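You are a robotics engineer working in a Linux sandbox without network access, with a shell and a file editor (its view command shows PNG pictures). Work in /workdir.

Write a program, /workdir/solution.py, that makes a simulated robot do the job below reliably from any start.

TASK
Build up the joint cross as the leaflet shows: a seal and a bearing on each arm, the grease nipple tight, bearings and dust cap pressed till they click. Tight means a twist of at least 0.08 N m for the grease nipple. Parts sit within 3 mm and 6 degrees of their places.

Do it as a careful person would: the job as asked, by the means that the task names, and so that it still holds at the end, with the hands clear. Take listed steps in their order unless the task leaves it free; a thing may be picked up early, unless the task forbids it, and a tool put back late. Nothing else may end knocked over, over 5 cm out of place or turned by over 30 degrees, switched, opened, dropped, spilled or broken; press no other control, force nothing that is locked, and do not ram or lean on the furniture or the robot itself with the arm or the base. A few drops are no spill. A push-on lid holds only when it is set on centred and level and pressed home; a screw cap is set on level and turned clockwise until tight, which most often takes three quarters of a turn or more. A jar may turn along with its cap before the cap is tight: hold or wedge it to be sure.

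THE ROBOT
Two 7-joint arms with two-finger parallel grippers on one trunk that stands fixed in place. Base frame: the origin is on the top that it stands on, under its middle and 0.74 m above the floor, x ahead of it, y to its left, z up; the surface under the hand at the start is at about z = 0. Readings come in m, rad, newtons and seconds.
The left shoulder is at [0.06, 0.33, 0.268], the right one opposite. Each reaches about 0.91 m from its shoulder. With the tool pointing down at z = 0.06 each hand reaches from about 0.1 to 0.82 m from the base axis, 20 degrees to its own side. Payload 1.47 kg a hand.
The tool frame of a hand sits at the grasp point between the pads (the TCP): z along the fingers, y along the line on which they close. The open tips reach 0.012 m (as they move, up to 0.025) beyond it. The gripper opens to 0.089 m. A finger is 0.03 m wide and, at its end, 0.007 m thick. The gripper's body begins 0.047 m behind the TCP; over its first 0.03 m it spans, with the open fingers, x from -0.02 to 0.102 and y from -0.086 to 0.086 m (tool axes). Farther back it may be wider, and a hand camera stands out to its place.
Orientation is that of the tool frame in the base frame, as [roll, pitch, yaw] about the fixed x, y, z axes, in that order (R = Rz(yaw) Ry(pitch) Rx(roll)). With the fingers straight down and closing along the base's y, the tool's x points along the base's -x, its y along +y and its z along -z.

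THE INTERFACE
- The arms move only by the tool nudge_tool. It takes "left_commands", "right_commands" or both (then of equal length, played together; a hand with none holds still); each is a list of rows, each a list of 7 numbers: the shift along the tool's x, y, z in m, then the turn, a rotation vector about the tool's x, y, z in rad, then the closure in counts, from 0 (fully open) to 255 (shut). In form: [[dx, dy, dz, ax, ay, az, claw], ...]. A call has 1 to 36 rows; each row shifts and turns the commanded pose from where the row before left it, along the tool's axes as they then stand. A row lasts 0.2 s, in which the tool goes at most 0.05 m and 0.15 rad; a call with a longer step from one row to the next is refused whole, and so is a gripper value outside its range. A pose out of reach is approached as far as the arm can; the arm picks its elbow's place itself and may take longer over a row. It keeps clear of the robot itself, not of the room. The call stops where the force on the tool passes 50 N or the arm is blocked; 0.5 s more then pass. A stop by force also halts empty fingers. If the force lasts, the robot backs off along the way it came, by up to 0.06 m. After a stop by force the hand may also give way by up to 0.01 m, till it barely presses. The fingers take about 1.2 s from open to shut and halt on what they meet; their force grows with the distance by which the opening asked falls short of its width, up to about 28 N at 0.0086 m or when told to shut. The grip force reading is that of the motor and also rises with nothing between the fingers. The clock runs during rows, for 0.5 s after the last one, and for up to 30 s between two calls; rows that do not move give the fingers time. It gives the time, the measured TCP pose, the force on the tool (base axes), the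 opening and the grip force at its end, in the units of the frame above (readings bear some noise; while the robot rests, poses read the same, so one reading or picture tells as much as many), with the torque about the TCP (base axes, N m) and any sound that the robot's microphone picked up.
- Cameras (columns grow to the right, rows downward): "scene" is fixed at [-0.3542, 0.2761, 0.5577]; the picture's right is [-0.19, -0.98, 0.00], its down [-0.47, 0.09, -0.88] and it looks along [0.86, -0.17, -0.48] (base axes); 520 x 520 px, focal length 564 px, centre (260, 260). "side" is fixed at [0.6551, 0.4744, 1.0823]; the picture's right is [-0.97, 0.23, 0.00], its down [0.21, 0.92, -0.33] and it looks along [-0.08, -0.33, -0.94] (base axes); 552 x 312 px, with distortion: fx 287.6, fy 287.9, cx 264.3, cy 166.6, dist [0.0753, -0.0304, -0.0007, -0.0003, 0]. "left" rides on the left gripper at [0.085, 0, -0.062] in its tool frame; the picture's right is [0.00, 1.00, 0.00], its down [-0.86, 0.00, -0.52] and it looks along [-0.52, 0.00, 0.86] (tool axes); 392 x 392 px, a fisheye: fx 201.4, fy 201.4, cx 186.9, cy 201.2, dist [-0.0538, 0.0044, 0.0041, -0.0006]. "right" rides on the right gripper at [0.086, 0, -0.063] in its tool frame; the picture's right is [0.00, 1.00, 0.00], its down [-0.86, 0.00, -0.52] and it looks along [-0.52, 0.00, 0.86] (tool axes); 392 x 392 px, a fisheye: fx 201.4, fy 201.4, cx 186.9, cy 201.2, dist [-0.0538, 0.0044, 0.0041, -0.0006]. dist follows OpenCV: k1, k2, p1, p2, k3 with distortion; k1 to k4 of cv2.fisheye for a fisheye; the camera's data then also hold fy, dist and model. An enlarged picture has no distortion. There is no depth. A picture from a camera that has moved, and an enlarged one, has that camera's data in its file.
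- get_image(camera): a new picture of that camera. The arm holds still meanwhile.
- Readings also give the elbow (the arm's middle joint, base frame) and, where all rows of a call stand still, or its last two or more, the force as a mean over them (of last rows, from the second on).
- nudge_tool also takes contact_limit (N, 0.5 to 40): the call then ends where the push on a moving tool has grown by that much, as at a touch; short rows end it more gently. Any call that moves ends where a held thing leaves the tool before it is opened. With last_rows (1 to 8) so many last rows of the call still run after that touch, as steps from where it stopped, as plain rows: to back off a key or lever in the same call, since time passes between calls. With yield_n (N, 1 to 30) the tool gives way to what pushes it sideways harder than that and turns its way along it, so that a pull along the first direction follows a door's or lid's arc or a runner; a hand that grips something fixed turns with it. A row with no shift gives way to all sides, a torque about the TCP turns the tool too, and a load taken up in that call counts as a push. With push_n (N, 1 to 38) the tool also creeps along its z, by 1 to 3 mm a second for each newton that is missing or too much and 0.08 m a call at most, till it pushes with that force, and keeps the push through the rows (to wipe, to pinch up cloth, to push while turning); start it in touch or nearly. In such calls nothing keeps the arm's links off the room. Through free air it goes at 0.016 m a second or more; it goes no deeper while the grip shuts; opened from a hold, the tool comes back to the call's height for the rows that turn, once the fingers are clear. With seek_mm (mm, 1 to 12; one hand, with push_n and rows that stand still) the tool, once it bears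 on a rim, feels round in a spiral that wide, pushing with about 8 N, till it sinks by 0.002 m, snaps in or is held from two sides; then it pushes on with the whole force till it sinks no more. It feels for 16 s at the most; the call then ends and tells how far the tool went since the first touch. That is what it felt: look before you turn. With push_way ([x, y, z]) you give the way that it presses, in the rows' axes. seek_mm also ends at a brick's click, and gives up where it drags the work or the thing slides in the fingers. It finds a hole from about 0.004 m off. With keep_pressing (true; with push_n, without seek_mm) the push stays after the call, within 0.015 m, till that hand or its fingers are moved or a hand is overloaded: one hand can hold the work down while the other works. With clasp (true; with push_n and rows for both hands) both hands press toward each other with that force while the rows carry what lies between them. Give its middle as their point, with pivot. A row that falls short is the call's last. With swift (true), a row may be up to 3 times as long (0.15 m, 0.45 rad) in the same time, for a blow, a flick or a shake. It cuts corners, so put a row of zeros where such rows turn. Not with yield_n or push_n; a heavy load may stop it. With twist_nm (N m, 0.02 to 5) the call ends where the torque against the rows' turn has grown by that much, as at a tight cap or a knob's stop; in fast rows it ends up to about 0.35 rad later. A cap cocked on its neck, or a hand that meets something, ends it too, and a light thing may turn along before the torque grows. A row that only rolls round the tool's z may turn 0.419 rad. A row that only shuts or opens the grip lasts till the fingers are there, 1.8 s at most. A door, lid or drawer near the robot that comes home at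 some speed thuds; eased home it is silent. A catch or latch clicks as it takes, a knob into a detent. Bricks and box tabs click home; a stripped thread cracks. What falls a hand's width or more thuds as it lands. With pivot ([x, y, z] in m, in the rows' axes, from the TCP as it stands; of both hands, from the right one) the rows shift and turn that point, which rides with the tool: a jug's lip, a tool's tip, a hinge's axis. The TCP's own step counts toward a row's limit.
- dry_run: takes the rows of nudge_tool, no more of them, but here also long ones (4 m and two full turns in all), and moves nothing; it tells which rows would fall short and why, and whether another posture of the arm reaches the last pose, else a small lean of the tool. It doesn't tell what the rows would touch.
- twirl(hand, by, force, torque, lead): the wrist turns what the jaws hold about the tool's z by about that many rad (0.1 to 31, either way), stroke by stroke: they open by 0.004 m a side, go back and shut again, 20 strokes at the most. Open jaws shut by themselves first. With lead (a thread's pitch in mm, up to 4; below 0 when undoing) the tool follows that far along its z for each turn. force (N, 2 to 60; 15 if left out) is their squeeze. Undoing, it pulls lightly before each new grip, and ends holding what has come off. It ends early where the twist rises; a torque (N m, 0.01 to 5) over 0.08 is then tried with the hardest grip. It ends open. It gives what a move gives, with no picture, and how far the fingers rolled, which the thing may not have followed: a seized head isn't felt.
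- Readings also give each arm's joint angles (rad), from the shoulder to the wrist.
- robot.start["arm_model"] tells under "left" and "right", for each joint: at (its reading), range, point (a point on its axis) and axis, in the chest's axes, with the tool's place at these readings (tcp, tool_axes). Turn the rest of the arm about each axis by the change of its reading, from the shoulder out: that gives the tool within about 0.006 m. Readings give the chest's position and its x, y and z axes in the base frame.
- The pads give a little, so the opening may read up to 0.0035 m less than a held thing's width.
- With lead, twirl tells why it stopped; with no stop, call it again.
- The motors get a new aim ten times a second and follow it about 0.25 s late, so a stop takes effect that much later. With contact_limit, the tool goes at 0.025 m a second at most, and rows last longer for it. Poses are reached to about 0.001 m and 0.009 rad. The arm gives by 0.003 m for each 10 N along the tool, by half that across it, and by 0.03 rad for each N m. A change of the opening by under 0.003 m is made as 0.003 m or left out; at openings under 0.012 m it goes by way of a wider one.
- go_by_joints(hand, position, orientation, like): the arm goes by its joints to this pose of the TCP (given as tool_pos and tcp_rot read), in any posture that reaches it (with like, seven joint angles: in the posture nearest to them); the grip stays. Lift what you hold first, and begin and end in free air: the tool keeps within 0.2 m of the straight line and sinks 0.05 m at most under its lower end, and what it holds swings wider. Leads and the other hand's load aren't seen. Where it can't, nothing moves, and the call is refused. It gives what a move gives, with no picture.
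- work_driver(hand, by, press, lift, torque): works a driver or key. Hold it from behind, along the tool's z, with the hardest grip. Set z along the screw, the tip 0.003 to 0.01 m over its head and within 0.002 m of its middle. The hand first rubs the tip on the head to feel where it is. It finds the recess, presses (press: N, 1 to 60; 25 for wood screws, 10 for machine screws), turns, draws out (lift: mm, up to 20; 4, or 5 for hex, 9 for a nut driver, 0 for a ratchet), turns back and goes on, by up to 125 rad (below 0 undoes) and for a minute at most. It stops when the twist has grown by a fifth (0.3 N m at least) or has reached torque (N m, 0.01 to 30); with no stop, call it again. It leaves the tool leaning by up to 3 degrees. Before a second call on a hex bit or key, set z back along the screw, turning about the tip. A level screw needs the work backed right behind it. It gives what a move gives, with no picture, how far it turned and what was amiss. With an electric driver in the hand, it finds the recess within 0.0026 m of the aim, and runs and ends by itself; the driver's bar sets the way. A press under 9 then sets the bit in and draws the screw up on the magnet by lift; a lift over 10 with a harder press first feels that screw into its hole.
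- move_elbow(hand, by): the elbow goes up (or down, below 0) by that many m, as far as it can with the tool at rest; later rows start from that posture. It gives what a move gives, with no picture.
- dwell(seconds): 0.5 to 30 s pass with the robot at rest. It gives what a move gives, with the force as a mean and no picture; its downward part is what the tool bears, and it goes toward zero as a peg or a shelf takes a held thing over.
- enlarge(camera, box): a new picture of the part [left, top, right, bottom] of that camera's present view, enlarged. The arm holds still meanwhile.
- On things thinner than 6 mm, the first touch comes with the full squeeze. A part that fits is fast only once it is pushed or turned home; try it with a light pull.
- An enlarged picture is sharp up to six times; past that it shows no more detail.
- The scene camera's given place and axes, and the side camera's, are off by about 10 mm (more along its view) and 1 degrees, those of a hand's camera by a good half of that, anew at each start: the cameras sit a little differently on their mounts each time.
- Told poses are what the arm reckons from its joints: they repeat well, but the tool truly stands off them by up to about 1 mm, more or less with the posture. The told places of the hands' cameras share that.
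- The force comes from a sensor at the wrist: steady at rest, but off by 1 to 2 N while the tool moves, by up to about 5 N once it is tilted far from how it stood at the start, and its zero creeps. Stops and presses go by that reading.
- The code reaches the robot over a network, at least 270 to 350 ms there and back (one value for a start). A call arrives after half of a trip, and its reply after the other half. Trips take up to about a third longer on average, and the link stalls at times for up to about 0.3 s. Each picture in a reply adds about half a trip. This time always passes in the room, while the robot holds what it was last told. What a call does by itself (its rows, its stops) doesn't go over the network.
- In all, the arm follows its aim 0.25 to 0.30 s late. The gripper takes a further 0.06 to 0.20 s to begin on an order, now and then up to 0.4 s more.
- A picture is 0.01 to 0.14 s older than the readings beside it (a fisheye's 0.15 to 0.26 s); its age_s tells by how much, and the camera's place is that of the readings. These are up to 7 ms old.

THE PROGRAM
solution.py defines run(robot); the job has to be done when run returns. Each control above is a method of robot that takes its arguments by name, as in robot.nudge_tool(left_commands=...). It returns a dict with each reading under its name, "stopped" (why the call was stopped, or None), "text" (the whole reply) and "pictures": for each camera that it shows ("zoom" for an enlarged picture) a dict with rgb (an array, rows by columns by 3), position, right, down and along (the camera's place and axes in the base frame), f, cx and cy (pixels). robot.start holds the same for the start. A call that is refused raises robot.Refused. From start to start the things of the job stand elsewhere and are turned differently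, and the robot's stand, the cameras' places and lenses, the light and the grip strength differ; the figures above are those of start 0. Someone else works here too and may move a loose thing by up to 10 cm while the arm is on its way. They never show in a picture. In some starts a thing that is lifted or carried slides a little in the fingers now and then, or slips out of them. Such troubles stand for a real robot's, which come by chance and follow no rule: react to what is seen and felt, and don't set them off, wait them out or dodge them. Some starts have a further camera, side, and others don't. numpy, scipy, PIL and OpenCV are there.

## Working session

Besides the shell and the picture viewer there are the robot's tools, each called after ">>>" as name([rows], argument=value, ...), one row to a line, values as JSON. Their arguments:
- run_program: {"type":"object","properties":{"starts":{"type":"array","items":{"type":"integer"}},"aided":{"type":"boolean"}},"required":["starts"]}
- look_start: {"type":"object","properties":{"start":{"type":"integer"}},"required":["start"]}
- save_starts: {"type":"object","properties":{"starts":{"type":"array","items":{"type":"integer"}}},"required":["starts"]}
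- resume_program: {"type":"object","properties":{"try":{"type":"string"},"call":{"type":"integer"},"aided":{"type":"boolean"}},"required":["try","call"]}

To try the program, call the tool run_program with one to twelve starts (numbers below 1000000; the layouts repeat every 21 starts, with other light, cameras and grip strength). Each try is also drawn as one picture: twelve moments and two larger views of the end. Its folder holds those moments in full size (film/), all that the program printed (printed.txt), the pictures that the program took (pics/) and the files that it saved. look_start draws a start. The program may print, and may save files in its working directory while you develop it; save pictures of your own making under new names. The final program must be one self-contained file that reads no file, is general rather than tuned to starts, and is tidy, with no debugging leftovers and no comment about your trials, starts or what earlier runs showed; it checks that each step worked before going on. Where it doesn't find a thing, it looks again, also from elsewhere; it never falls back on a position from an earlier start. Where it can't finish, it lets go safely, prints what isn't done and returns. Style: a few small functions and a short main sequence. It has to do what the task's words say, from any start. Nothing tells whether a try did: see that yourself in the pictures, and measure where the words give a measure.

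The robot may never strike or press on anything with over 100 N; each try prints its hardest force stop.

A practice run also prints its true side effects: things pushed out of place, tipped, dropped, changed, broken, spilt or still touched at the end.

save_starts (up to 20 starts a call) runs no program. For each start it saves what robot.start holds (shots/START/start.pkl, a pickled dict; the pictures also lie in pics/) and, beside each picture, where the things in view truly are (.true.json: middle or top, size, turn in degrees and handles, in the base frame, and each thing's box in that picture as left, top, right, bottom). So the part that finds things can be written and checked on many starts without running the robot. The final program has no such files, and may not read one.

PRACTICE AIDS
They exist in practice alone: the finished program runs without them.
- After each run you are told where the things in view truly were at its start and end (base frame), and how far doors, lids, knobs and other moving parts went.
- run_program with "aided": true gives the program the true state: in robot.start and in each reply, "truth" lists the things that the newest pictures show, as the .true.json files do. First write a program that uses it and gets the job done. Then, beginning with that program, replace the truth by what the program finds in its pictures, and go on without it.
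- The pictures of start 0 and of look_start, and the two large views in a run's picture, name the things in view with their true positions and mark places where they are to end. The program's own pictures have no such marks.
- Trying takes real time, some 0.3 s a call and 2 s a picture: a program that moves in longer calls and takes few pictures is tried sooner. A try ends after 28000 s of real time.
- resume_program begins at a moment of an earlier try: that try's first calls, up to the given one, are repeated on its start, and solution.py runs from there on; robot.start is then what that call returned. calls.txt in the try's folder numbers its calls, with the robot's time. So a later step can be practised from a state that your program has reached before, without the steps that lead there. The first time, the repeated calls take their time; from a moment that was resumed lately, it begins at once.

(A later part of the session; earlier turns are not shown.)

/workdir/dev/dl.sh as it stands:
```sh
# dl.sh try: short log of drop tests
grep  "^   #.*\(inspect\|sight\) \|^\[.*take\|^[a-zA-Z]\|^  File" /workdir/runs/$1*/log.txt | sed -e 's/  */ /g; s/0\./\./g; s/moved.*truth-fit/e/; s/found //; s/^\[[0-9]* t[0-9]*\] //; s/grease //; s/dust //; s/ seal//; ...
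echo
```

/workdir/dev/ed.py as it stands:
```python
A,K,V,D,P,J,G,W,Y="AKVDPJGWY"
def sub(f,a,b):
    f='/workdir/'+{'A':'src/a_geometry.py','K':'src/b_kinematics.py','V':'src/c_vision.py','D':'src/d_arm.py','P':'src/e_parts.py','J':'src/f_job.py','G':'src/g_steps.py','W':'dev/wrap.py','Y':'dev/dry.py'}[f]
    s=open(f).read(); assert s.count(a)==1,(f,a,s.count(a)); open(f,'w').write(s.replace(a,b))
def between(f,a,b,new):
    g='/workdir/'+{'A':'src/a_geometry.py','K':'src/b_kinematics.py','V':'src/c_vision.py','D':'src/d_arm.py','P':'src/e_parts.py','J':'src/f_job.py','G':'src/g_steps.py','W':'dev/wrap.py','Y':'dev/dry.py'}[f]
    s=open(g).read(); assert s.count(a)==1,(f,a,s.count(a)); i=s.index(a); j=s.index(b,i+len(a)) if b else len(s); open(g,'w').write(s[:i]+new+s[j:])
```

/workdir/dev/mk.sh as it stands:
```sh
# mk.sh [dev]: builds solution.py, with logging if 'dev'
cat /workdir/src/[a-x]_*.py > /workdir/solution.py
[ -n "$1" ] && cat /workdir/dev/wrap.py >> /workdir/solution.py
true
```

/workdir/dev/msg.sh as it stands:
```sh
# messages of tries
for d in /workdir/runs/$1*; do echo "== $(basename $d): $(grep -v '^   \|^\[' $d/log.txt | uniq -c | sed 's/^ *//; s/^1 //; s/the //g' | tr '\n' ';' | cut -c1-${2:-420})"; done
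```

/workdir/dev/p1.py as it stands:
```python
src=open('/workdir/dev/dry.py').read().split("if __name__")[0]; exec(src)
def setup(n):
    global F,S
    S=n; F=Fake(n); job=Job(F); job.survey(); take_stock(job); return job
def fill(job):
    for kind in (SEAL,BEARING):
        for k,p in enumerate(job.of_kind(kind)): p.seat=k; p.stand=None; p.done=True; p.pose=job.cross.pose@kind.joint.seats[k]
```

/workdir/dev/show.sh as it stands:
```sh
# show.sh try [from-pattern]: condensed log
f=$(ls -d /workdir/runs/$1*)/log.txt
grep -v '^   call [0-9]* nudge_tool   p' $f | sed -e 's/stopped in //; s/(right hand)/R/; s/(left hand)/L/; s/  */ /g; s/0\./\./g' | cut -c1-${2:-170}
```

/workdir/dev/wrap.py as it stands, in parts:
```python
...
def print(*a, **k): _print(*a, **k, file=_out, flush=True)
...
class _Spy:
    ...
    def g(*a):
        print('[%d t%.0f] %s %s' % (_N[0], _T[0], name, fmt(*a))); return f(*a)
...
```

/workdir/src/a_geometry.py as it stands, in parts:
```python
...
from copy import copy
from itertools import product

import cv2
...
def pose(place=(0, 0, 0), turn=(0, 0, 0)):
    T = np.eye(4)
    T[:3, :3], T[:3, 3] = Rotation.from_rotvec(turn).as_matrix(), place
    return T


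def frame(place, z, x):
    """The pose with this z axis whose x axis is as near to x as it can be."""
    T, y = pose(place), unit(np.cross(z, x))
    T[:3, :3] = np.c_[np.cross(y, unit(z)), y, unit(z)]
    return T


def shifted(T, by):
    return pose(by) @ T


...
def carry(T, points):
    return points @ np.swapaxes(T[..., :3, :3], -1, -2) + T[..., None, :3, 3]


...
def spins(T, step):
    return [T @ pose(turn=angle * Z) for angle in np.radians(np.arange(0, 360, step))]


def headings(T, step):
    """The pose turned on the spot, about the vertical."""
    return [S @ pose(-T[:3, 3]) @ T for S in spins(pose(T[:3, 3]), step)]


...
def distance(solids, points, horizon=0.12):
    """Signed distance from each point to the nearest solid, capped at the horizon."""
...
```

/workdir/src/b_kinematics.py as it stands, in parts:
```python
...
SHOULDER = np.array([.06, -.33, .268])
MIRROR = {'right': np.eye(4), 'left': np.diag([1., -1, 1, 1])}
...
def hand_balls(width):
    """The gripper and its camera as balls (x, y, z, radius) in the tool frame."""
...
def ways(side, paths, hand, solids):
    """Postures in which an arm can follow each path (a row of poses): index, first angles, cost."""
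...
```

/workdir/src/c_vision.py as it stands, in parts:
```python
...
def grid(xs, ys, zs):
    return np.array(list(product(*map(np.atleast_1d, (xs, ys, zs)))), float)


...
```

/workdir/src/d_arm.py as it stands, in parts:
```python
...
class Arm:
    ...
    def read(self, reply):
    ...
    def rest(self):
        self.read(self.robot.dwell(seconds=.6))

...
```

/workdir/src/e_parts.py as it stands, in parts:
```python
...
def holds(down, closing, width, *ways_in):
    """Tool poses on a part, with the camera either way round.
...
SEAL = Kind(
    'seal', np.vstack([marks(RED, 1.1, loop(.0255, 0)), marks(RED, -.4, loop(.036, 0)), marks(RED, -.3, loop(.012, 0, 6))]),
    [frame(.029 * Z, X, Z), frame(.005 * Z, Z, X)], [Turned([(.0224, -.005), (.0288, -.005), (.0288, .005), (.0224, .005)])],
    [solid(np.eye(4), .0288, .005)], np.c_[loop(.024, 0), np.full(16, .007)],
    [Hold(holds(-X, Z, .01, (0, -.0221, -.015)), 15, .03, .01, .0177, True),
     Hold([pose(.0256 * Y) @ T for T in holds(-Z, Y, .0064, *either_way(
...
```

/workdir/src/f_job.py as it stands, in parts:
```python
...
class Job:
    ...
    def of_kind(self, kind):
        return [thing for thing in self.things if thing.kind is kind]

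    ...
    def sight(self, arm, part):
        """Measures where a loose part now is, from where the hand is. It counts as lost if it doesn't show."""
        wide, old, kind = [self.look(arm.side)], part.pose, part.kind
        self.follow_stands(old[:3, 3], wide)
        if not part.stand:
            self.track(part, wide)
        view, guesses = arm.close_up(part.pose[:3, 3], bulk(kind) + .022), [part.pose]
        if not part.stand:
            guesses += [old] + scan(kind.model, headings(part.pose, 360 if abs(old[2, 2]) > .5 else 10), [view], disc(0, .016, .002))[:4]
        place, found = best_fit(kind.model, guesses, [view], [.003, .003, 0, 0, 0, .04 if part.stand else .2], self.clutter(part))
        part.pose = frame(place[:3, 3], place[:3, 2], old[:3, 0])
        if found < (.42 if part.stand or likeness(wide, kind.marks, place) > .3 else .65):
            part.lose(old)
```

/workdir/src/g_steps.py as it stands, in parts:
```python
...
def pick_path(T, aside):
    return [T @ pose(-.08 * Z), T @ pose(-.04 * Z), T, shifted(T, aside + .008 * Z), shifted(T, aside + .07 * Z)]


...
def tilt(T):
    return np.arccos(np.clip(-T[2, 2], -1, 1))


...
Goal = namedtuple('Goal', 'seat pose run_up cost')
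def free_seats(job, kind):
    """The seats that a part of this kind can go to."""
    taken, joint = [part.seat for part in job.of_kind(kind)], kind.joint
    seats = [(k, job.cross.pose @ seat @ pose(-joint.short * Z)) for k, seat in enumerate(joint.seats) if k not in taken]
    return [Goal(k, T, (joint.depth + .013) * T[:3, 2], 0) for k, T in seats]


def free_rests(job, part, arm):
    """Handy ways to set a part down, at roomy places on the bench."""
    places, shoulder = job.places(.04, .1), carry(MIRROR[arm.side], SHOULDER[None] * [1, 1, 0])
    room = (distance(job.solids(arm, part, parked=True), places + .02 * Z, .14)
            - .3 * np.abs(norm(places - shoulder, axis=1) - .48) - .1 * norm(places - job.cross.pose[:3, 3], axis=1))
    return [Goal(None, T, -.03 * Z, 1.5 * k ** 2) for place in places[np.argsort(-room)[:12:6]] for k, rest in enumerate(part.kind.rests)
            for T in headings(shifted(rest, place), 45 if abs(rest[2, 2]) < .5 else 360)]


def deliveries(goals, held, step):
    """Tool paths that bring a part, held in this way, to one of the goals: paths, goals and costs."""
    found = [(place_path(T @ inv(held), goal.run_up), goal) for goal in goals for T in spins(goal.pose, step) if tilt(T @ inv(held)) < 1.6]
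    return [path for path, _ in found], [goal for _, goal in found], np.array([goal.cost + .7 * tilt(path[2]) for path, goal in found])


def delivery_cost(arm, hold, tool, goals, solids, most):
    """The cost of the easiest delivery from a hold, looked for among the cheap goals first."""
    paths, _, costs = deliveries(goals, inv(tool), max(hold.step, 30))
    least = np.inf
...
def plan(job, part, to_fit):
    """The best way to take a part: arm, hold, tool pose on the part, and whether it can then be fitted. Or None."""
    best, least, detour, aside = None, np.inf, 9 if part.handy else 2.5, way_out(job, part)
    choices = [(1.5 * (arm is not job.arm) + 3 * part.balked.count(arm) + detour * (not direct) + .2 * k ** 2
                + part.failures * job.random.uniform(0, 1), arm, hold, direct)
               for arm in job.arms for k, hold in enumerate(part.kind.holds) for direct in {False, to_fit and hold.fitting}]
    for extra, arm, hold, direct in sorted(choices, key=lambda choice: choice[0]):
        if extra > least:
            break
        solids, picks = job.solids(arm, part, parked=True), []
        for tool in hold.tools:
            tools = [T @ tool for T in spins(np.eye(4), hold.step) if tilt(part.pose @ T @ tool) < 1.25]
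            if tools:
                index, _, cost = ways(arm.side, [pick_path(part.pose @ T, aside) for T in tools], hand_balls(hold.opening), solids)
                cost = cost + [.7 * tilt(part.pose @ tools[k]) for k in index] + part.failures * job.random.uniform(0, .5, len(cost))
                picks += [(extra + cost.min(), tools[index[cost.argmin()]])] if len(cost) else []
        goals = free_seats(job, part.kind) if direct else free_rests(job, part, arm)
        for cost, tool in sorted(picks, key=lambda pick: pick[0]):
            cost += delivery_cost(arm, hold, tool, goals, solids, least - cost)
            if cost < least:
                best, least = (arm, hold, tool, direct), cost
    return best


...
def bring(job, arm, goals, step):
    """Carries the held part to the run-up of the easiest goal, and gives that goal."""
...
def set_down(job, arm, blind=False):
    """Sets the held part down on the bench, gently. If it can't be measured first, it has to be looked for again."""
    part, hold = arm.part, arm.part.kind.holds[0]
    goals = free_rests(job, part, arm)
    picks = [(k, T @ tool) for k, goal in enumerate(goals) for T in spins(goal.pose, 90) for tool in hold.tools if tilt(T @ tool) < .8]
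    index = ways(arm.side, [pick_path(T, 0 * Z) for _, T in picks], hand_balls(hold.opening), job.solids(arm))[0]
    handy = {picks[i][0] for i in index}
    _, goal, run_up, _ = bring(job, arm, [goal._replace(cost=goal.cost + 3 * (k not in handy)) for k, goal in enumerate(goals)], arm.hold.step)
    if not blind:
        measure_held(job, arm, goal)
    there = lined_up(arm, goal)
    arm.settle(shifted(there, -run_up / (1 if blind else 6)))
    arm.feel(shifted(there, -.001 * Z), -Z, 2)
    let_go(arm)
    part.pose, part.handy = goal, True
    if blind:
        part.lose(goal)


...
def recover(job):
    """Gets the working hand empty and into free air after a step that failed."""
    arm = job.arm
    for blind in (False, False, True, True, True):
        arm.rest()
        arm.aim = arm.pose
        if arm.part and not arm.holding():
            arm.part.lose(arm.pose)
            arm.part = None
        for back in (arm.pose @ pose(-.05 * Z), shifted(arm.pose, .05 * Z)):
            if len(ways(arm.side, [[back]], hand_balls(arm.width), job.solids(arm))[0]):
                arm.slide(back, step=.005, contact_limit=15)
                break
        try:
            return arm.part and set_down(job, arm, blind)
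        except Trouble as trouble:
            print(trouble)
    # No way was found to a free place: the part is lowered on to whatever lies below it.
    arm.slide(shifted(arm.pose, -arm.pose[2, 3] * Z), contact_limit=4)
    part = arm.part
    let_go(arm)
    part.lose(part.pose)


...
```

```bash
cd /workdir && sh dev/msg.sh 029 900; sh dev/show.sh 029_start22 170 | grep -v "track\|spot \|calibrate\|mount \[\|recover" | head -60 | cut -c1-150
```

```text
== 029_start22: grease nipple cannot be carried on;seal cannot be carried on;seal cannot be held for fitting;fingers missed seal;seal cannot be carried on;fingers met something on their way to seal;2 seal cannot be held for fitting;Stopped: seal could not be fitted;Not done: 1 x seal;Not done: 4 x bearing;Not done: 1 x grease nipple;Not done: 1 x dust cap;END calls 792 t 1503.5 cpu 126;
== 029_start62: END calls 483 t 968.1 cpu 46;
[25 t62] clear_away ====
 #1 inspect grease nipple found .89 at [.1803 .0239 .0084] moved [ .5 -2. -.1] turn [-. -.001 3.115] truth-fit [-.3 -.9 .6]
 posture off 39 [ 1.56 -.01 . 2.47 -.56 .9 -.89] [1.267, -.01, .29, 2.463, -.559, .904, -.899]
 #2 sight grease nipple found .89 at [.1793 .0236 .0085] moved [-1.1 -.3 . ] turn [ . . -.003] truth-fit [ .7 -.6 .5]
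[42 t92] take right grease nipple hold 3 tilt 25 aside .00
 call 47 nudge_tool row 8 R: the held thing left the t p [.1757 .0242 .101 ] F [.0, -.5, .6] w .0
[47 t105] set_down w .0000
the grease nipple cannot be carried on
[49 t110] clear_away ====
 #9 inspect grease nipple found .84 at [.1194 .0711 .0082] moved [-.1 -2.4 -.3] turn [-.007 .004 -2.955] truth-fit [-.4 -1.1 .8]
[60 t126] mount ==== seal
 #13 sight seal found .60 at [.457 .2018 .037 ] moved [.9 7.3 . ] turn [. . .035] truth-fit [-1. -.8 . ]
[87 t183] take left seal hold 1 tilt 29 aside .00
[92 t197] set_down w .0088
 #14 measure_held seal found .88 at [ .126 -.1426 .0609] moved [-3.7 .4 -.2] turn [ .002 -.091 -.016] truth-fit [ . -.4 .1]
 #15 sight seal found 1.00 at [ .1275 -.1411 .029 ] moved [-.3 1.2 . ] turn [. . 3.122] truth-fit [-.5 .1 . ]
 #16 sight seal found .95 at [ .1274 -.1407 .029 ] moved [-.1 .3 . ] turn [. . 3.137] truth-fit [-.4 -.3 . ]
 #17 sight seal found .96 at [ .1274 -.1407 .029 ] moved [. . .] turn [. . .] truth-fit [-.4 -.3 . ]
[126 t245] take left seal hold 0 tilt 14 aside .00
[133 t262] put_on w .0099
 #18 measure_held seal found 1.00 at [.2054 .1105 .0794] moved [ .1 .6 -.8] turn [-.005 -.017 .002] truth-fit [-1.4 -.5 -.4]
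 #19 put_on cross found .73 at [ .2708 .0454 -. ] moved [-.2 -.1 -. ] turn [. . .] 
[149 t290] push_home 
 #20 short_of_seat seal found .85 at [.2244 .0923 .0777] moved [ -.3 -.2 -15.1] turn [ .008 -.008 . ] truth-fit [-1.4 -.3 .3]
 #21 short_of_seat seal found .84 at [.2355 .0811 .0778] moved [-.2 -.1 .7] turn [ . .004 -. ] truth-fit [-1.5 -.1 -.8]
[171 t324] mount ==== seal
 #24 sight seal found .65 at [.5567 .1907 .037 ] moved [1.2 6.7 . ] turn [ . . -.052] truth-fit [-1.7 -.7 . ]
[178 t333] take left seal hold 1 tilt 29 aside .00
[183 t347] set_down w .0084
 #25 measure_held seal found .76 at [ .1267 -.1423 .0611] moved [-2.3 -.3 -.5] turn [-.007 -.046 -.008] truth-fit [ .3 -.7 .9]
 #26 sight seal found .92 at [ .1324 -.143 .029 ] moved [ 4.6 -.8 . ] turn [. . .115] truth-fit [-1.4 -1. . ]
 #27 sight seal found .87 at [ .1322 -.1427 .029 ] moved [-.2 .3 . ] turn [ . . -.001] truth-fit [-1.2 -1.3 . ]
[208 t386] take left seal hold 0 tilt 30 aside .00
 call 213 nudge_tool row 5 L: the held thing left the to p [ .1279 -.1205 .1137] F [.9, -.3, -.8] w .0
[213 t398] put_on w .0000
the seal cannot be carried on
[215 t403] mount ==== seal
 #30 inspect seal found .72 at [ .0948 -.1582 .0052] moved [ -8.6 -24.1 -23.8] turn [1.484 .996 1.52 ] truth-fit [-.8 -.8 -.2]
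 #31 sight seal found .74 at [ .0947 -.1581 .005 ] moved [-.1 .1 . ] turn [. . .007] truth-fit [-.7 -.9 . ]
[231 t429] take left seal hold 1 tilt 22 aside .00
[238 t446] set_down w .0092
 #32 measure_held seal found .89 at [ .1248 -.1419 .0343] moved [-2.6 -.7 1.6] turn [-.026 .023 .014] truth-fit [ .2 -.1 .7]
 #33 sight seal found .71 at [ .1296 -.1419 .005 ] moved [1.8 .4 . ] turn [. . .365] 
[256 t475] take left seal hold 1 tilt 11 aside .00
[263 t492] set_down w .0084
 #34 measure_held seal found .83 at [ .2494 -.1403 .0292] moved [-5.2 -1.2 4.4] turn [ .107 -.052 .031] truth-fit [-.4 -.7 -.2]
 call 267 nudge_tool row 3 L: the held thing left the to p [ .2742 -.1494 .038 ] F [.1, -.5, -.5] w .0
 #35 sight seal found .70 at [ .252 -.1376 .005 ] moved [-3.8 -2. . ] turn [ . . -.03] truth-fit [-. -.4 . ]
[277 t519] take left seal hold 1 tilt 11 aside .00
[284 t535] set_down w .0092
 #36 measure_held seal found .82 at [ .2471 -.144 .0315] moved [-2.1 -1.2 3.6] turn [ .049 -.017 .024] truth-fit [-1.1 . .5]
 #37 sight seal found .71 at [ .2468 -.1447 .005 ] moved [-1.1 -1.1 . ] turn [ . . -.06] truth-fit [-.8 .7 . ]
[303 t566] take left seal hold 1 tilt 11 aside .00
[310 t583] set_down w .0084
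 #38 measure_held seal found .48 at [ .247 -.1478 .0357] moved [ 3.8 -.1 -1.1] turn [ .013 -.078 -.002] truth-fit [ 1. -.2 -5.7]
the seal cannot be held for fitting
[322 t607] mount ==== seal
 #39 sight seal found .72 at [ .25 -.1463 .005 ] moved [ 2.2 -2.8 . ] turn [. . .273] truth-fit [-2. .3 . ]
[327 t613] take left seal hold 1 tilt 11 aside .00
[333 t629] set_down w .0092
```

```bash
cd /workdir && sh dev/show.sh 029_start22 170 | grep -v "track\|spot \|calibrate\|mount \[\|recover" | sed -n '61,200p' | grep -v "set_down\|measure_held" | sed 's/moved.*truth-fit/e/' | cut -c1-110 | head -56
```

```text
 #41 sight seal found .65 at [ .249 -.1448 .005 ] e [ . -.2 . ]
[350 t657] take left seal hold 1 tilt 11 aside .00
the fingers missed the seal
[358 t677] mount ==== seal
 #44 sight seal found 1.00 at [ .7069 -.01 .037 ] e [-.9 . . ]
[365 t689] take left seal hold 0 tilt 15 aside .00
[372 t705] put_on w .0099
 #46 put_on cross found .71 at [ .271 .0454 -.0001] moved [-. -.1 -.1] turn [. . .] 
[389 t734] push_home 
 #47 short_of_seat seal found .78 at [ .2252 -.0006 .0777] e [-1.2 -.4 -.7]
 #48 short_of_seat seal found .83 at [.2348 .0089 .0778] e [-.8 .1 -.8]
[412 t769] mount ==== seal
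 #51 sight seal found .83 at [ .8046 -.0189 .037 ] e [ 1.4 -.1 . ]
[419 t781] take left seal hold 0 tilt 30 aside .00
[425 t797] put_on w .0099
 #53 put_on cross found .75 at [ .2711 .0455 -. ] moved [-. . -.] turn [. . .] 
[442 t827] push_home 
 #54 short_of_seat seal found .83 at [ .3167 -.0007 .0777] e [-.7 -.3 .3]
 #55 short_of_seat seal found .81 at [.3066 .0095 .0778] e [-.6 -.5 -.8]
[464 t860] mount ==== seal
 #56 sight seal found .65 at [ .2505 -.1463 .005 ] e [-.5 -.7 . ]
[470 t874] take left seal hold 1 tilt 11 aside .00
 #58 sight seal found .76 at [ .2479 -.1438 .005 ] moved [ .1 -.3 . ] turn [. . .196] 
[493 t918] take left seal hold 1 tilt 11 aside .00
 #60 sight seal found .70 at [ .25 -.1435 .005 ] e [-1. -.5 . ]
[515 t960] take left seal hold 1 tilt 11 aside .00
 call 520 nudge_tool row 6 L: the held thing left the to p [ .257 -.1688 .0838] F [-.7, .0, -.2] w .0
the seal cannot be carried on
[522 t978] mount ==== seal
 #61 inspect seal found .74 at [ .2452 -.1607 .0048] e [-1.2 -.3 .2]
 #62 sight seal found .75 at [ .2452 -.1606 .005 ] e [-1.2 -.4 . ]
[541 t1009] take left seal hold 1 tilt 11 aside .00
 #64 sight seal found .73 at [ .2475 -.1414 .005 ] e [-1.5 -.6 . ]
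[564 t1054] take left seal hold 1 tilt 11 aside .00
 #66 sight seal found .70 at [ .249 -.1437 .005 ] moved [ 1.2 -.1 . ] turn [. . .198] 
[590 t1106] take right seal hold 1 tilt 11 aside .00
 call 594 nudge_tool row 18 R: changed by as much as wa p [ .274 -.1355 .033 ] F [-.4, -1.1, 2.1] w .02
the fingers met something on their way to the seal
[596 t1123] mount ==== seal
 #67 sight seal found .75 at [ .2495 -.1438 .005 ] e [-1.5 -.2 . ]
[605 t1141] take left seal hold 1 tilt 11 aside .00
 #69 sight seal found .70 at [ .2496 -.1432 .005 ] moved [1.8 .3 . ] turn [. . .195] 
[627 t1183] take left seal hold 1 tilt 11 aside .00
 #71 sight seal found .74 at [ .2444 -.1446 .005 ] e [-.4 -1.4 . ]
[651 t1229] take left seal hold 1 tilt 11 aside .00
 #73 sight seal found .67 at [ .2499 -.1443 .005 ] e [-.9 -.7 . ]
[679 t1282] take right seal hold 1 tilt 11 aside .00
the seal cannot be held for fitting
[695 t1316] mount ==== seal
 #75 sight seal found .74 at [.2513 .258 .005 ] e [-1.3 -1. . ]
[701 t1326] take right seal hold 1 tilt 11 aside .00
 #77 sight seal found .72 at [.2532 .2596 .005 ] e [-2.2 -.6 . ]
[722 t1366] take right seal hold 1 tilt 11 aside .00
 #79 sight seal found .73 at [.2548 .258 .005 ] moved [2.7 1.5 . ] turn [. . .243] 
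[746 t1411] take right seal hold 1 tilt 11 aside .00
 #81 sight seal found .73 at [.2519 .2577 .005 ] moved [-.2 1.3 . ] turn [. . .263] 
```

```bash
cd /workdir && export OMP_NUM_THREADS=1 && python3 - <<'E'
exec(open('dev/ed.py').read())
between(G,"def free_rests(","def deliveries",'''def free_rests(job, part, arm):
    """Ways to set a part down at roomy places on the bench. Those from which it can be taken for fitting cost least."""
    places, shoulder = job.places(.04, .1), carry(MIRROR[arm.side], SHOULDER[None] * [1, 1, 0])
    solids, hold, goals = job.solids(arm, part, parked=True), part.kind.holds[0], []
    cramp = (3 * np.abs(norm(places - shoulder, axis=1) - .48) + norm(places - job.cross.pose[:3, 3], axis=1)
             - 10 * distance(solids, places + .02 * Z, .14))
    cramp -= cramp.min()
    for _ in range(3):
        place = places[cramp.argmin()]
        goals += [Goal(None, T, -.03 * Z, cramp.min() + 1.5 * k ** 2) for k, rest in enumerate(part.kind.rests)
                  for T in headings(shifted(rest, place), 45 if abs(rest[2, 2]) < .5 else 360)]
        cramp += 9 * (norm(places - place, axis=1) < .15)
    picks = [(k, T @ tool) for k, goal in enumerate(goals) for T in spins(goal.pose, 90) for tool in hold.tools if tilt(T @ tool) < .5]
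    handy = {picks[i][0] for i in ways(arm.side, [pick_path(T, 0 * Z) for _, T in picks], hand_balls(hold.opening), solids)[0]}
    return [goal._replace(cost=goal.cost + 4 * (k not in handy)) for k, goal in enumerate(goals)]


''')
between(G,"    part, hold = arm.part, arm.part.kind.holds[0]\n","    if not blind:","""    part = arm.part
    _, goal, run_up, _ = bring(job, arm, free_rests(job, part, arm), arm.hold.step)
""")
sub(G,"        goals = free_seats(job, part.kind) if direct else free_rests(job, part, arm)\n        for cost, tool in sorted(picks, key=lambda pick: pick[0]):\n            cost += delivery_cost(arm, hold, tool, goals, solids, least - cost)",
"        for cost, tool in sorted(picks, key=lambda pick: pick[0]):\n            cost += delivery_cost(arm, hold, tool, free_seats(job, part.kind) if direct else rests(arm), solids, least - cost)")
sub(G,"    choices = [(1.5 * (arm","    rests = cache(lambda arm: free_rests(job, part, arm))\n    choices = [(1.5 * (arm")
sub(A,"from itertools import product\n","from functools import cache\nfrom itertools import product\n")
sub(J,"        part.pose = frame(place[:3, 3], place[:3, 2], old[:3, 0])\n","        either_way_round = np.sign(place[:3, 2] @ old[:3, 2]) if kind is SEAL else 1\n        part.pose = frame(place[:3, 3], either_way_round * place[:3, 2], old[:3, 0])\n")
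E
python3 --version
cat > dev/p2.py <<'E'
exec(open('/workdir/dev/p1.py').read())
job=setup(1); s=job.of_kind(SEAL)[2]; s.stand=None; s.handy=True
for p in ([.25,-.144,0],[.095,-.158,0],[.25,.258,0]):
  s.pose=pose(p)@SEAL.rests[1]
  for a in job.arms: print(a.side,[(tuple(g.pose[:3,3].round(2)),round(g.cost,1)) for g in free_rests(job,s,a)[::9]],sum(g.cost<4 for g in free_rests(job,s,a)))
  t=time.time(); c=plan(job,s,True); print(p,c and (c[0].side,c[3],round(np.degrees(tilt(s.pose@c[2])))),time.time()-t)
E
python3 dev/p2.py | sed 's/np.float64//g'
```

```text
Python 3.13.15
right [(((0.26), (0.24), (0.03)), (0.0)), (((0.5), (-0.12), (0.03)), (4.2)), (((0.5), (-0.32), (0.03)), (0.2))] 12
left [(((0.18), (-0.16), (0.03)), (0.0)), (((0.02), (-0.16), (0.03)), (4.3)), (((0.26), (-0.32), (0.03)), (0.6))] 16
[0.25, -0.144, 0] ('left', False, 45) 2.4416134357452393
right [(((0.26), (0.24), (0.03)), (0.0)), (((0.5), (-0.12), (0.03)), (4.2)), (((0.5), (-0.32), (0.03)), (0.2))] 12
left [(((0.18), (-0.16), (0.03)), (0.0)), (((0.02), (-0.16), (0.03)), (4.3)), (((0.26), (-0.32), (0.03)), (0.6))] 16
[0.095, -0.158, 0] ('right', False, 60) 1.796379804611206
right [(((0.26), (0.24), (0.03)), (0.0)), (((0.5), (-0.12), (0.03)), (4.2)), (((0.5), (-0.32), (0.03)), (0.2))] 12
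left [(((0.18), (-0.16), (0.03)), (0.0)), (((0.02), (-0.16), (0.03)), (4.3)), (((0.26), (-0.32), (0.03)), (0.6))] 16
[0.25, 0.258, 0] ('right', False, 60) 2.1736059188842773
```

```bash
cd /workdir && export OMP_NUM_THREADS=1 && python3 - <<'E'
exec(open('dev/ed.py').read())
sub(G,"10 * distance(solids, places + .02 * Z, .14))","10 * distance(solids, places + grid(0, 0, [.02, .14])[:, None], .14).min(0))")
E
sh dev/mk.sh dev
```

```text
(no output)
```

>>> run_program(starts=[22,43], aided=true)

```text
start 22: the program ran to its end; ended at 2239 s after 1121 calls; force stops 0; side effects: none; picture: runs/030_start22/film.png
truly, at the start (base frame, m): red seal middle [0.555, 0.19, 0.037], turned 174.0 degrees; red seal middle [0.456, 0.201, 0.037], turned 174.0 degrees; red seal middle [0.806, -0.019, 0.037], turned 175.0 degrees; red seal middle [0.706, -0.01, 0.037], turned 175.0 degrees; needle bearing middle [0.547, 0.116, 0.038], turned 174.0 degrees; needle bearing middle [0.448, 0.127, 0.038], turned 174.0 degrees; needle bearing middle [0.799, -0.094, 0.038], turned 175.0 degrees; needle bearing middle [0.7, -0.085, 0.038], turned 175.0 degrees; grease nipple middle [0.18, 0.023, 0.009], turned 39.0 degrees; yellow dust cap middle [0.047, 0.11, 0.034], turned -67.0 degrees; leaflet middle [0.531, -0.037, 0.08], turned -86.0 degrees; bearing cradle middle [0.501, 0.156, 0.008], turned 174.0 degrees; nipple holder middle [0.069, 0.119, 0.017], turned -157.0 degrees
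truly, at the end (base frame, m): red seal middle [0.234, 0.081, 0.078], turned -135.0 degrees; red seal middle [0.306, 0.081, 0.077], turned 135.0 degrees; red seal middle [0.306, 0.009, 0.077], turned -135.0 degrees; red seal middle [0.234, 0.009, 0.077], turned 135.0 degrees; needle bearing middle [0.22, 0.095, 0.078], turned 45.0 degrees; needle bearing middle [0.22, -0.005, 0.078], turned 135.0 degrees; needle bearing middle [0.32, 0.095, 0.078], turned -45.0 degrees; needle bearing middle [0.32, -0.005, 0.078], turned -135.0 degrees; grease nipple middle [0.27, 0.045, 0.119], turned 68.0 degrees; yellow dust cap middle [0.27, 0.045, 0.131], turned -37.0 degrees

start 43: the program ran to its end; ended at 2274 s after 1293 calls; force stops 0; side effects: none; picture: runs/030_start43/film.png
truly, at the start (base frame, m): red seal middle [0.555, 0.19, 0.037], turned 174.0 degrees; red seal middle [0.456, 0.201, 0.037], turned 174.0 degrees; red seal middle [0.806, -0.019, 0.037], turned 175.0 degrees; red seal middle [0.706, -0.01, 0.037], turned 175.0 degrees; needle bearing middle [0.547, 0.116, 0.038], turned 174.0 degrees; needle bearing middle [0.448, 0.127, 0.038], turned 174.0 degrees; needle bearing middle [0.799, -0.094, 0.038], turned 175.0 degrees; needle bearing middle [0.7, -0.085, 0.038], turned 175.0 degrees; grease nipple middle [0.18, 0.023, 0.009], turned 39.0 degrees; yellow dust cap middle [0.047, 0.11, 0.034], turned -67.0 degrees; leaflet middle [0.531, -0.037, 0.08], turned -86.0 degrees; bearing cradle middle [0.501, 0.156, 0.008], turned 174.0 degrees
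truly, at the end (base frame, m): red seal middle [0.234, 0.009, 0.077], turned 135.0 degrees; red seal middle [0.234, 0.081, 0.077], turned 45.0 degrees; red seal middle [0.306, 0.081, 0.078], turned -45.0 degrees; red seal middle [0.306, 0.009, 0.078], turned -135.0 degrees; needle bearing middle [0.22, 0.095, 0.078], turned 45.0 degrees; needle bearing middle [0.22, -0.005, 0.078], turned 135.0 degrees; needle bearing middle [0.32, 0.095, 0.078], turned -45.0 degrees; needle bearing middle [0.32, -0.005, 0.078], turned -135.0 degrees; grease nipple middle [0.243, 0.249, 0.009], turned 45.0 degrees; yellow dust cap middle [0.047, 0.11, 0.034], turned -67.0 degrees
```

```bash
cd /workdir; sh dev/msg.sh 030 900; for s in 22 43; do sh dev/show.sh 030_start$s 170 | grep -A7 "^\[.*drag" | grep -v "^--\|mount\|sight\|take" | cut -c1-130 | head -26; done
```

```text
== 030_start22: grease nipple cannot be carried on;grease nipple is nowhere to be seen;seal cannot be carried on;2 seal is nowhere to be seen;left arm was stopped on its way;seal is nowhere to be seen;left arm finds no way;dust cap is not home;END calls 1121 t 2238.8 cpu 186;
== 030_start43: 7 grease nipple cannot be held for fitting;Stopped: grease nipple could not be fitted;Not done: 1 x grease nipple;Not done: 1 x dust cap;END calls 1293 t 2273.6 cpu 121;
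[576 t1143] drag seal at [.4556 .1758 .0177] by [-.05 . . ]
 spot cradle .45 [.469 .158 . ] x [-1. -.02 . ] z [. . 1.]
 #71 track cradle found .52 at [.5012 .1564 . ] moved [-.9 3.3 . ] turn [ . . -.017] 
 #72 track cradle found .52 at [.5012 .1564 . ] moved [-.9 3.3 . ] turn [ . . -.017] 
 spot seal .95 [.455 .164 .005] x [.56 .83 . ] z [. . 1.]
 spot cradle .36 [.503 .152 . ] x [-1. -.01 . ] z [. . 1.]
 spot seal .94 [.446 .169 .005] x [ .42 -.91 . ] z [. . 1.]
 #73 inspect seal found .77 at [.4439 .1717 .0187] moved [37.3 -3.8 .9] turn [-.098 .071 -.216] truth-fit [-.9 -.7 -.7]
[694 t1364] drag cradle at [.5001 .1576 . ] by [-.0246 .0918 . ]
 spot cradle .59 [.493 .223 . ] x [ 1. -.05 . ] z [. . 1.]
 #83 track cradle found .19 at [.4704 .2528 . ] moved [-2.7 3.2 . ] turn [. . .039] 
 #84 track cradle found .65 at [.4926 .2184 . ] moved [-.2 -4.3 . ] turn [. . .029] 
 spot cradle .54 [.492 .224 . ] x [ 1. -.01 . ] z [. . 1.]
 #85 track cradle found .69 at [.4928 .2198 . ] moved [.1 1.3 . ] turn [. . .008] 
 #86 track cradle found .69 at [.4928 .2198 . ] moved [.1 1.3 . ] turn [. . .008] 
[926 t1789] drag grease nipple at [.0352 .0745 .0098] by [-.0462 .0191 . ]
 spot holder 1.37 [.067 .118 . ] x [-.92 -.39 . ] z [. . 1.]
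 #118 track holder found .66 at [.0693 .12 . ] moved [-.9 .1 . ] turn [. . .001] 
 #119 track holder found .66 at [.0693 .12 . ] moved [-.9 .1 . ] turn [. . .001] 
 spot grease nipple .94 [.03 .076 .008] x [. . 1.] z [-.17 .99 . ]
 spot holder 1.34 [.072 .119 . ] x [-.93 -.37 . ] z [. . 1.]
 #120 track holder found .63 at [.0702 .1197 . ] moved [ .9 -.3 . ] turn [. . .007] 
 #121 track holder found .63 at [.0702 .1197 . ] moved [ .9 -.3 . ] turn [. . .007] 
[1098 t2192] drag cradle at [.4933 .2191 . ] by [ .0061 -.0554 . ]
 spot cradle .42 [.503 .169 . ] x [-1. .01 . ] z [. . 1.]
END calls 1121 t 2238.8 cpu 186
[351 t618] drag cradle at [.4997 .1518 . ] by [-.0246 .0918 . ]
 spot cradle .60 [.486 .249 . ] x [1. .03 . ] z [. . 1.]
 #38 track cradle found .31 at [.4793 .2384 . ] moved [ 2.1 -4. . ] turn [ . . -.012] 
 #39 track cradle found .71 at [.4874 .2447 . ] moved [ 1.5 -3.9 . ] turn [. . .022] 
 spot cradle .63 [.486 .249 . ] x [1. .03 . ] z [. . 1.]
 #40 track cradle found .73 at [.4858 .2454 . ] moved [-1.6 .7 . ] turn [ . . -.003] 
 #41 track cradle found .73 at [.4858 .2454 . ] moved [-1.6 .7 . ] turn [ . . -.003] 
[1262 t2213] drag cradle at [.4874 .2442 . ] by [ .0111 -.0832 . ]
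 spot cradle .43 [.506 .167 . ] x [-.99 -.14 . ] z [. . 1.]
Not done: 1 x grease nipple
Not done: 1 x dust cap
END calls 1293 t 2273.6 cpu 121
```

```bash
cd /workdir && grep -A4 "^\[.*drag" runs/030_start22*/log.txt runs/030_start43/log.txt -h | grep "drag\|call" | sed 's/  */ /g' | cut -c1-150; sh dev/show.sh 030_start22 170 | awk '/^\[926/{f=1} f' | grep -v "track\|spot \|calibrate\|mount \[\|recover" | sed 's/moved.*truth-fit/e/' | cut -c1-140 | head -36
```

```text
[576 t1143] drag seal at [0.4556 0.1758 0.0177] by [-0.05 0. 0. ]
 call 580 nudge_tool p [0.4538 0.2061 0.0695] F [-0.6, -0.7, -0.6] w 0.0
 call 592 nudge_tool p [0.4019 0.1994 0.0519] F [-0.4, -0.7, -0.3] w 0.0
[694 t1364] drag cradle at [0.5001 0.1576 0. ] by [-0.0246 0.0918 0. ]
 call 700 nudge_tool p [0.5037 0.2032 0.0489] F [-0.5, -0.1, -0.2] w 0.0
 call 708 nudge_tool p [0.477 0.2917 0.0311] F [-0.5, 0.8, 0.6] w 0.0
[926 t1789] drag grease nipple at [0.0352 0.0745 0.0098] by [-0.0462 0.0191 0. ]
 call 934 nudge_tool p [0.0301 0.0765 0.0643] F [0.6, -0.2, -0.1] w 0.0
 call 943 nudge_tool p [-0.017 0.0926 0.0472] F [0.5, -0.1, -0.3] w 0.0
[1098 t2192] drag cradle at [0.4933 0.2191 0. ] by [ 0.0061 -0.0554 0. ]
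 call 1104 nudge_tool p [0.4921 0.2642 0.0489] F [0.3, 0.0, -0.8] w 0.0
 call 1111 nudge_tool p [0.4998 0.206 0.0358] F [-0.1, 0.4, 10.8] w 0.0
END calls 1121 t 2238.8 cpu 186
[351 t618] drag cradle at [0.4997 0.1518 0. ] by [-0.0246 0.0918 0. ]
 call 358 nudge_tool p [0.5056 0.2089 0.0477] F [0.3, 0.7, -0.7] w 0.0
 call 366 nudge_tool p [0.4829 0.2935 0.0364] F [2.7, -3.0, 10.4] w 0.0
[1262 t2213] drag cradle at [0.4874 0.2442 0. ] by [ 0.0111 -0.0832 0. ]
 call 1275 nudge_tool p [0.4852 0.2904 0.0486] F [0.8, 1.3, -0.9] w 0.0
 call 1283 nudge_tool p [0.4976 0.2052 0.0353] F [0.3, 3.1, 11.5] w 0.0
[926 t1789] drag grease nipple at [.0352 .0745 .0098] by [-.0462 .0191 . ]
 #122 inspect grease nipple found .78 at [.0335 .0758 .008 ] e [-1.5 .2 1. ]
 #125 sight grease nipple found .87 at [.0341 .0764 .0085] e [-2.1 -.4 .5]
 #128 sight grease nipple found .79 at [.0335 .076 .0085] e [-1.5 . .5]
[982 t1892] take left grease nipple hold 3 tilt 14 aside .06
[989 t1910] set_down w .0224
 REFUSED 992 go_by_joints it found no way there; nothing moved [ 1.7 -.08 -.36 2.35 1.19 .02 1.69]
 REFUSED 993 go_by_joints it found no way there; nothing moved [ 1.77 -.15 -.44 2.4 1.18 -.07 -.6 ]
 REFUSED 994 go_by_joints it found no way there; nothing moved [ 1.98 -.21 -.55 2.38 1.67 -.2 .92]
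 REFUSED 995 go_by_joints it found no way there; nothing moved [ 1.78 -.23 -.34 2.49 1.54 -.28 1.49]
 REFUSED 997 go_by_joints it found no way there; nothing moved [ 1.39 -.55 -.35 2.74 .96 .27 .3 ]
the left arm finds no way
[999 t1924] set_down w .0224
 #129 measure_held grease nipple found .64 at [ .2467 -.1832 .0393] e [ .3 .2 -.3]
[1011 t1946] mount ==== grease nipple
 #130 sight grease nipple found .81 at [ .248 -.1849 .0085] e [-1. .9 .5]
[1016 t1950] take left grease nipple hold 0 tilt 5 aside .00
[1022 t1965] put_on w .0196
 #131 measure_held grease nipple found .74 at [.2714 .0449 .1371] e [-1.4 .1 2.9]
 #132 put_on cross found .55 at [ .2711 .0441 -.0001] moved [-. -1.2 -.1] turn [ . . -.] 
[1038 t1992] screw_tight 
 #133 short_of_seat grease nipple found .64 at [.2712 .0453 .1208] e [-1.2 -.3 2.2]
 call 1047 twirl {'fingers rolled': 16.005, 'strokes': 6} p [.2701 .0448 .1421] F [.3, .1, -.4] w .0284
 call 1048 twirl the twist at the wrist rose to the torque ask {'fingers rolled': 9.739, 'strokes': 6} p [.2696 .0452 .1407] F [.1, -.2, -.6
 #134 short_of_seat grease nipple found .51 at [.2712 .0456 .1177] e [-1.2 -.6 1.3]
[1051 t2111] mount ==== dust cap
 #137 sight dust cap found .92 at [.0454 .1164 .0335] e [-1.4 -.4 .5]
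[1057 t2120] take left dust cap hold 0 tilt 22 aside .00
[1063 t2135] put_on w .0140
 #138 measure_held dust cap found .90 at [.2717 .0451 .1535] e [-1.7 -.1 -.5]
 #139 put_on cross found .40 at [ .2711 .0454 -. ] moved [ . .1 -. ] turn [ . . -.] 
 call 1072 nudge_tool {'heard': 'snap'} p [.2718 .0459 .1556] F [-3.5, 4.3, 13.9] w .014
 #140 short_of_seat dust cap found .75 at [.2711 .0453 .1337] e [-1.1 -.3 -2.7]
the dust cap is not home
[1078 t2161] mount ==== dust cap
[1078 t2161] push_home 
```

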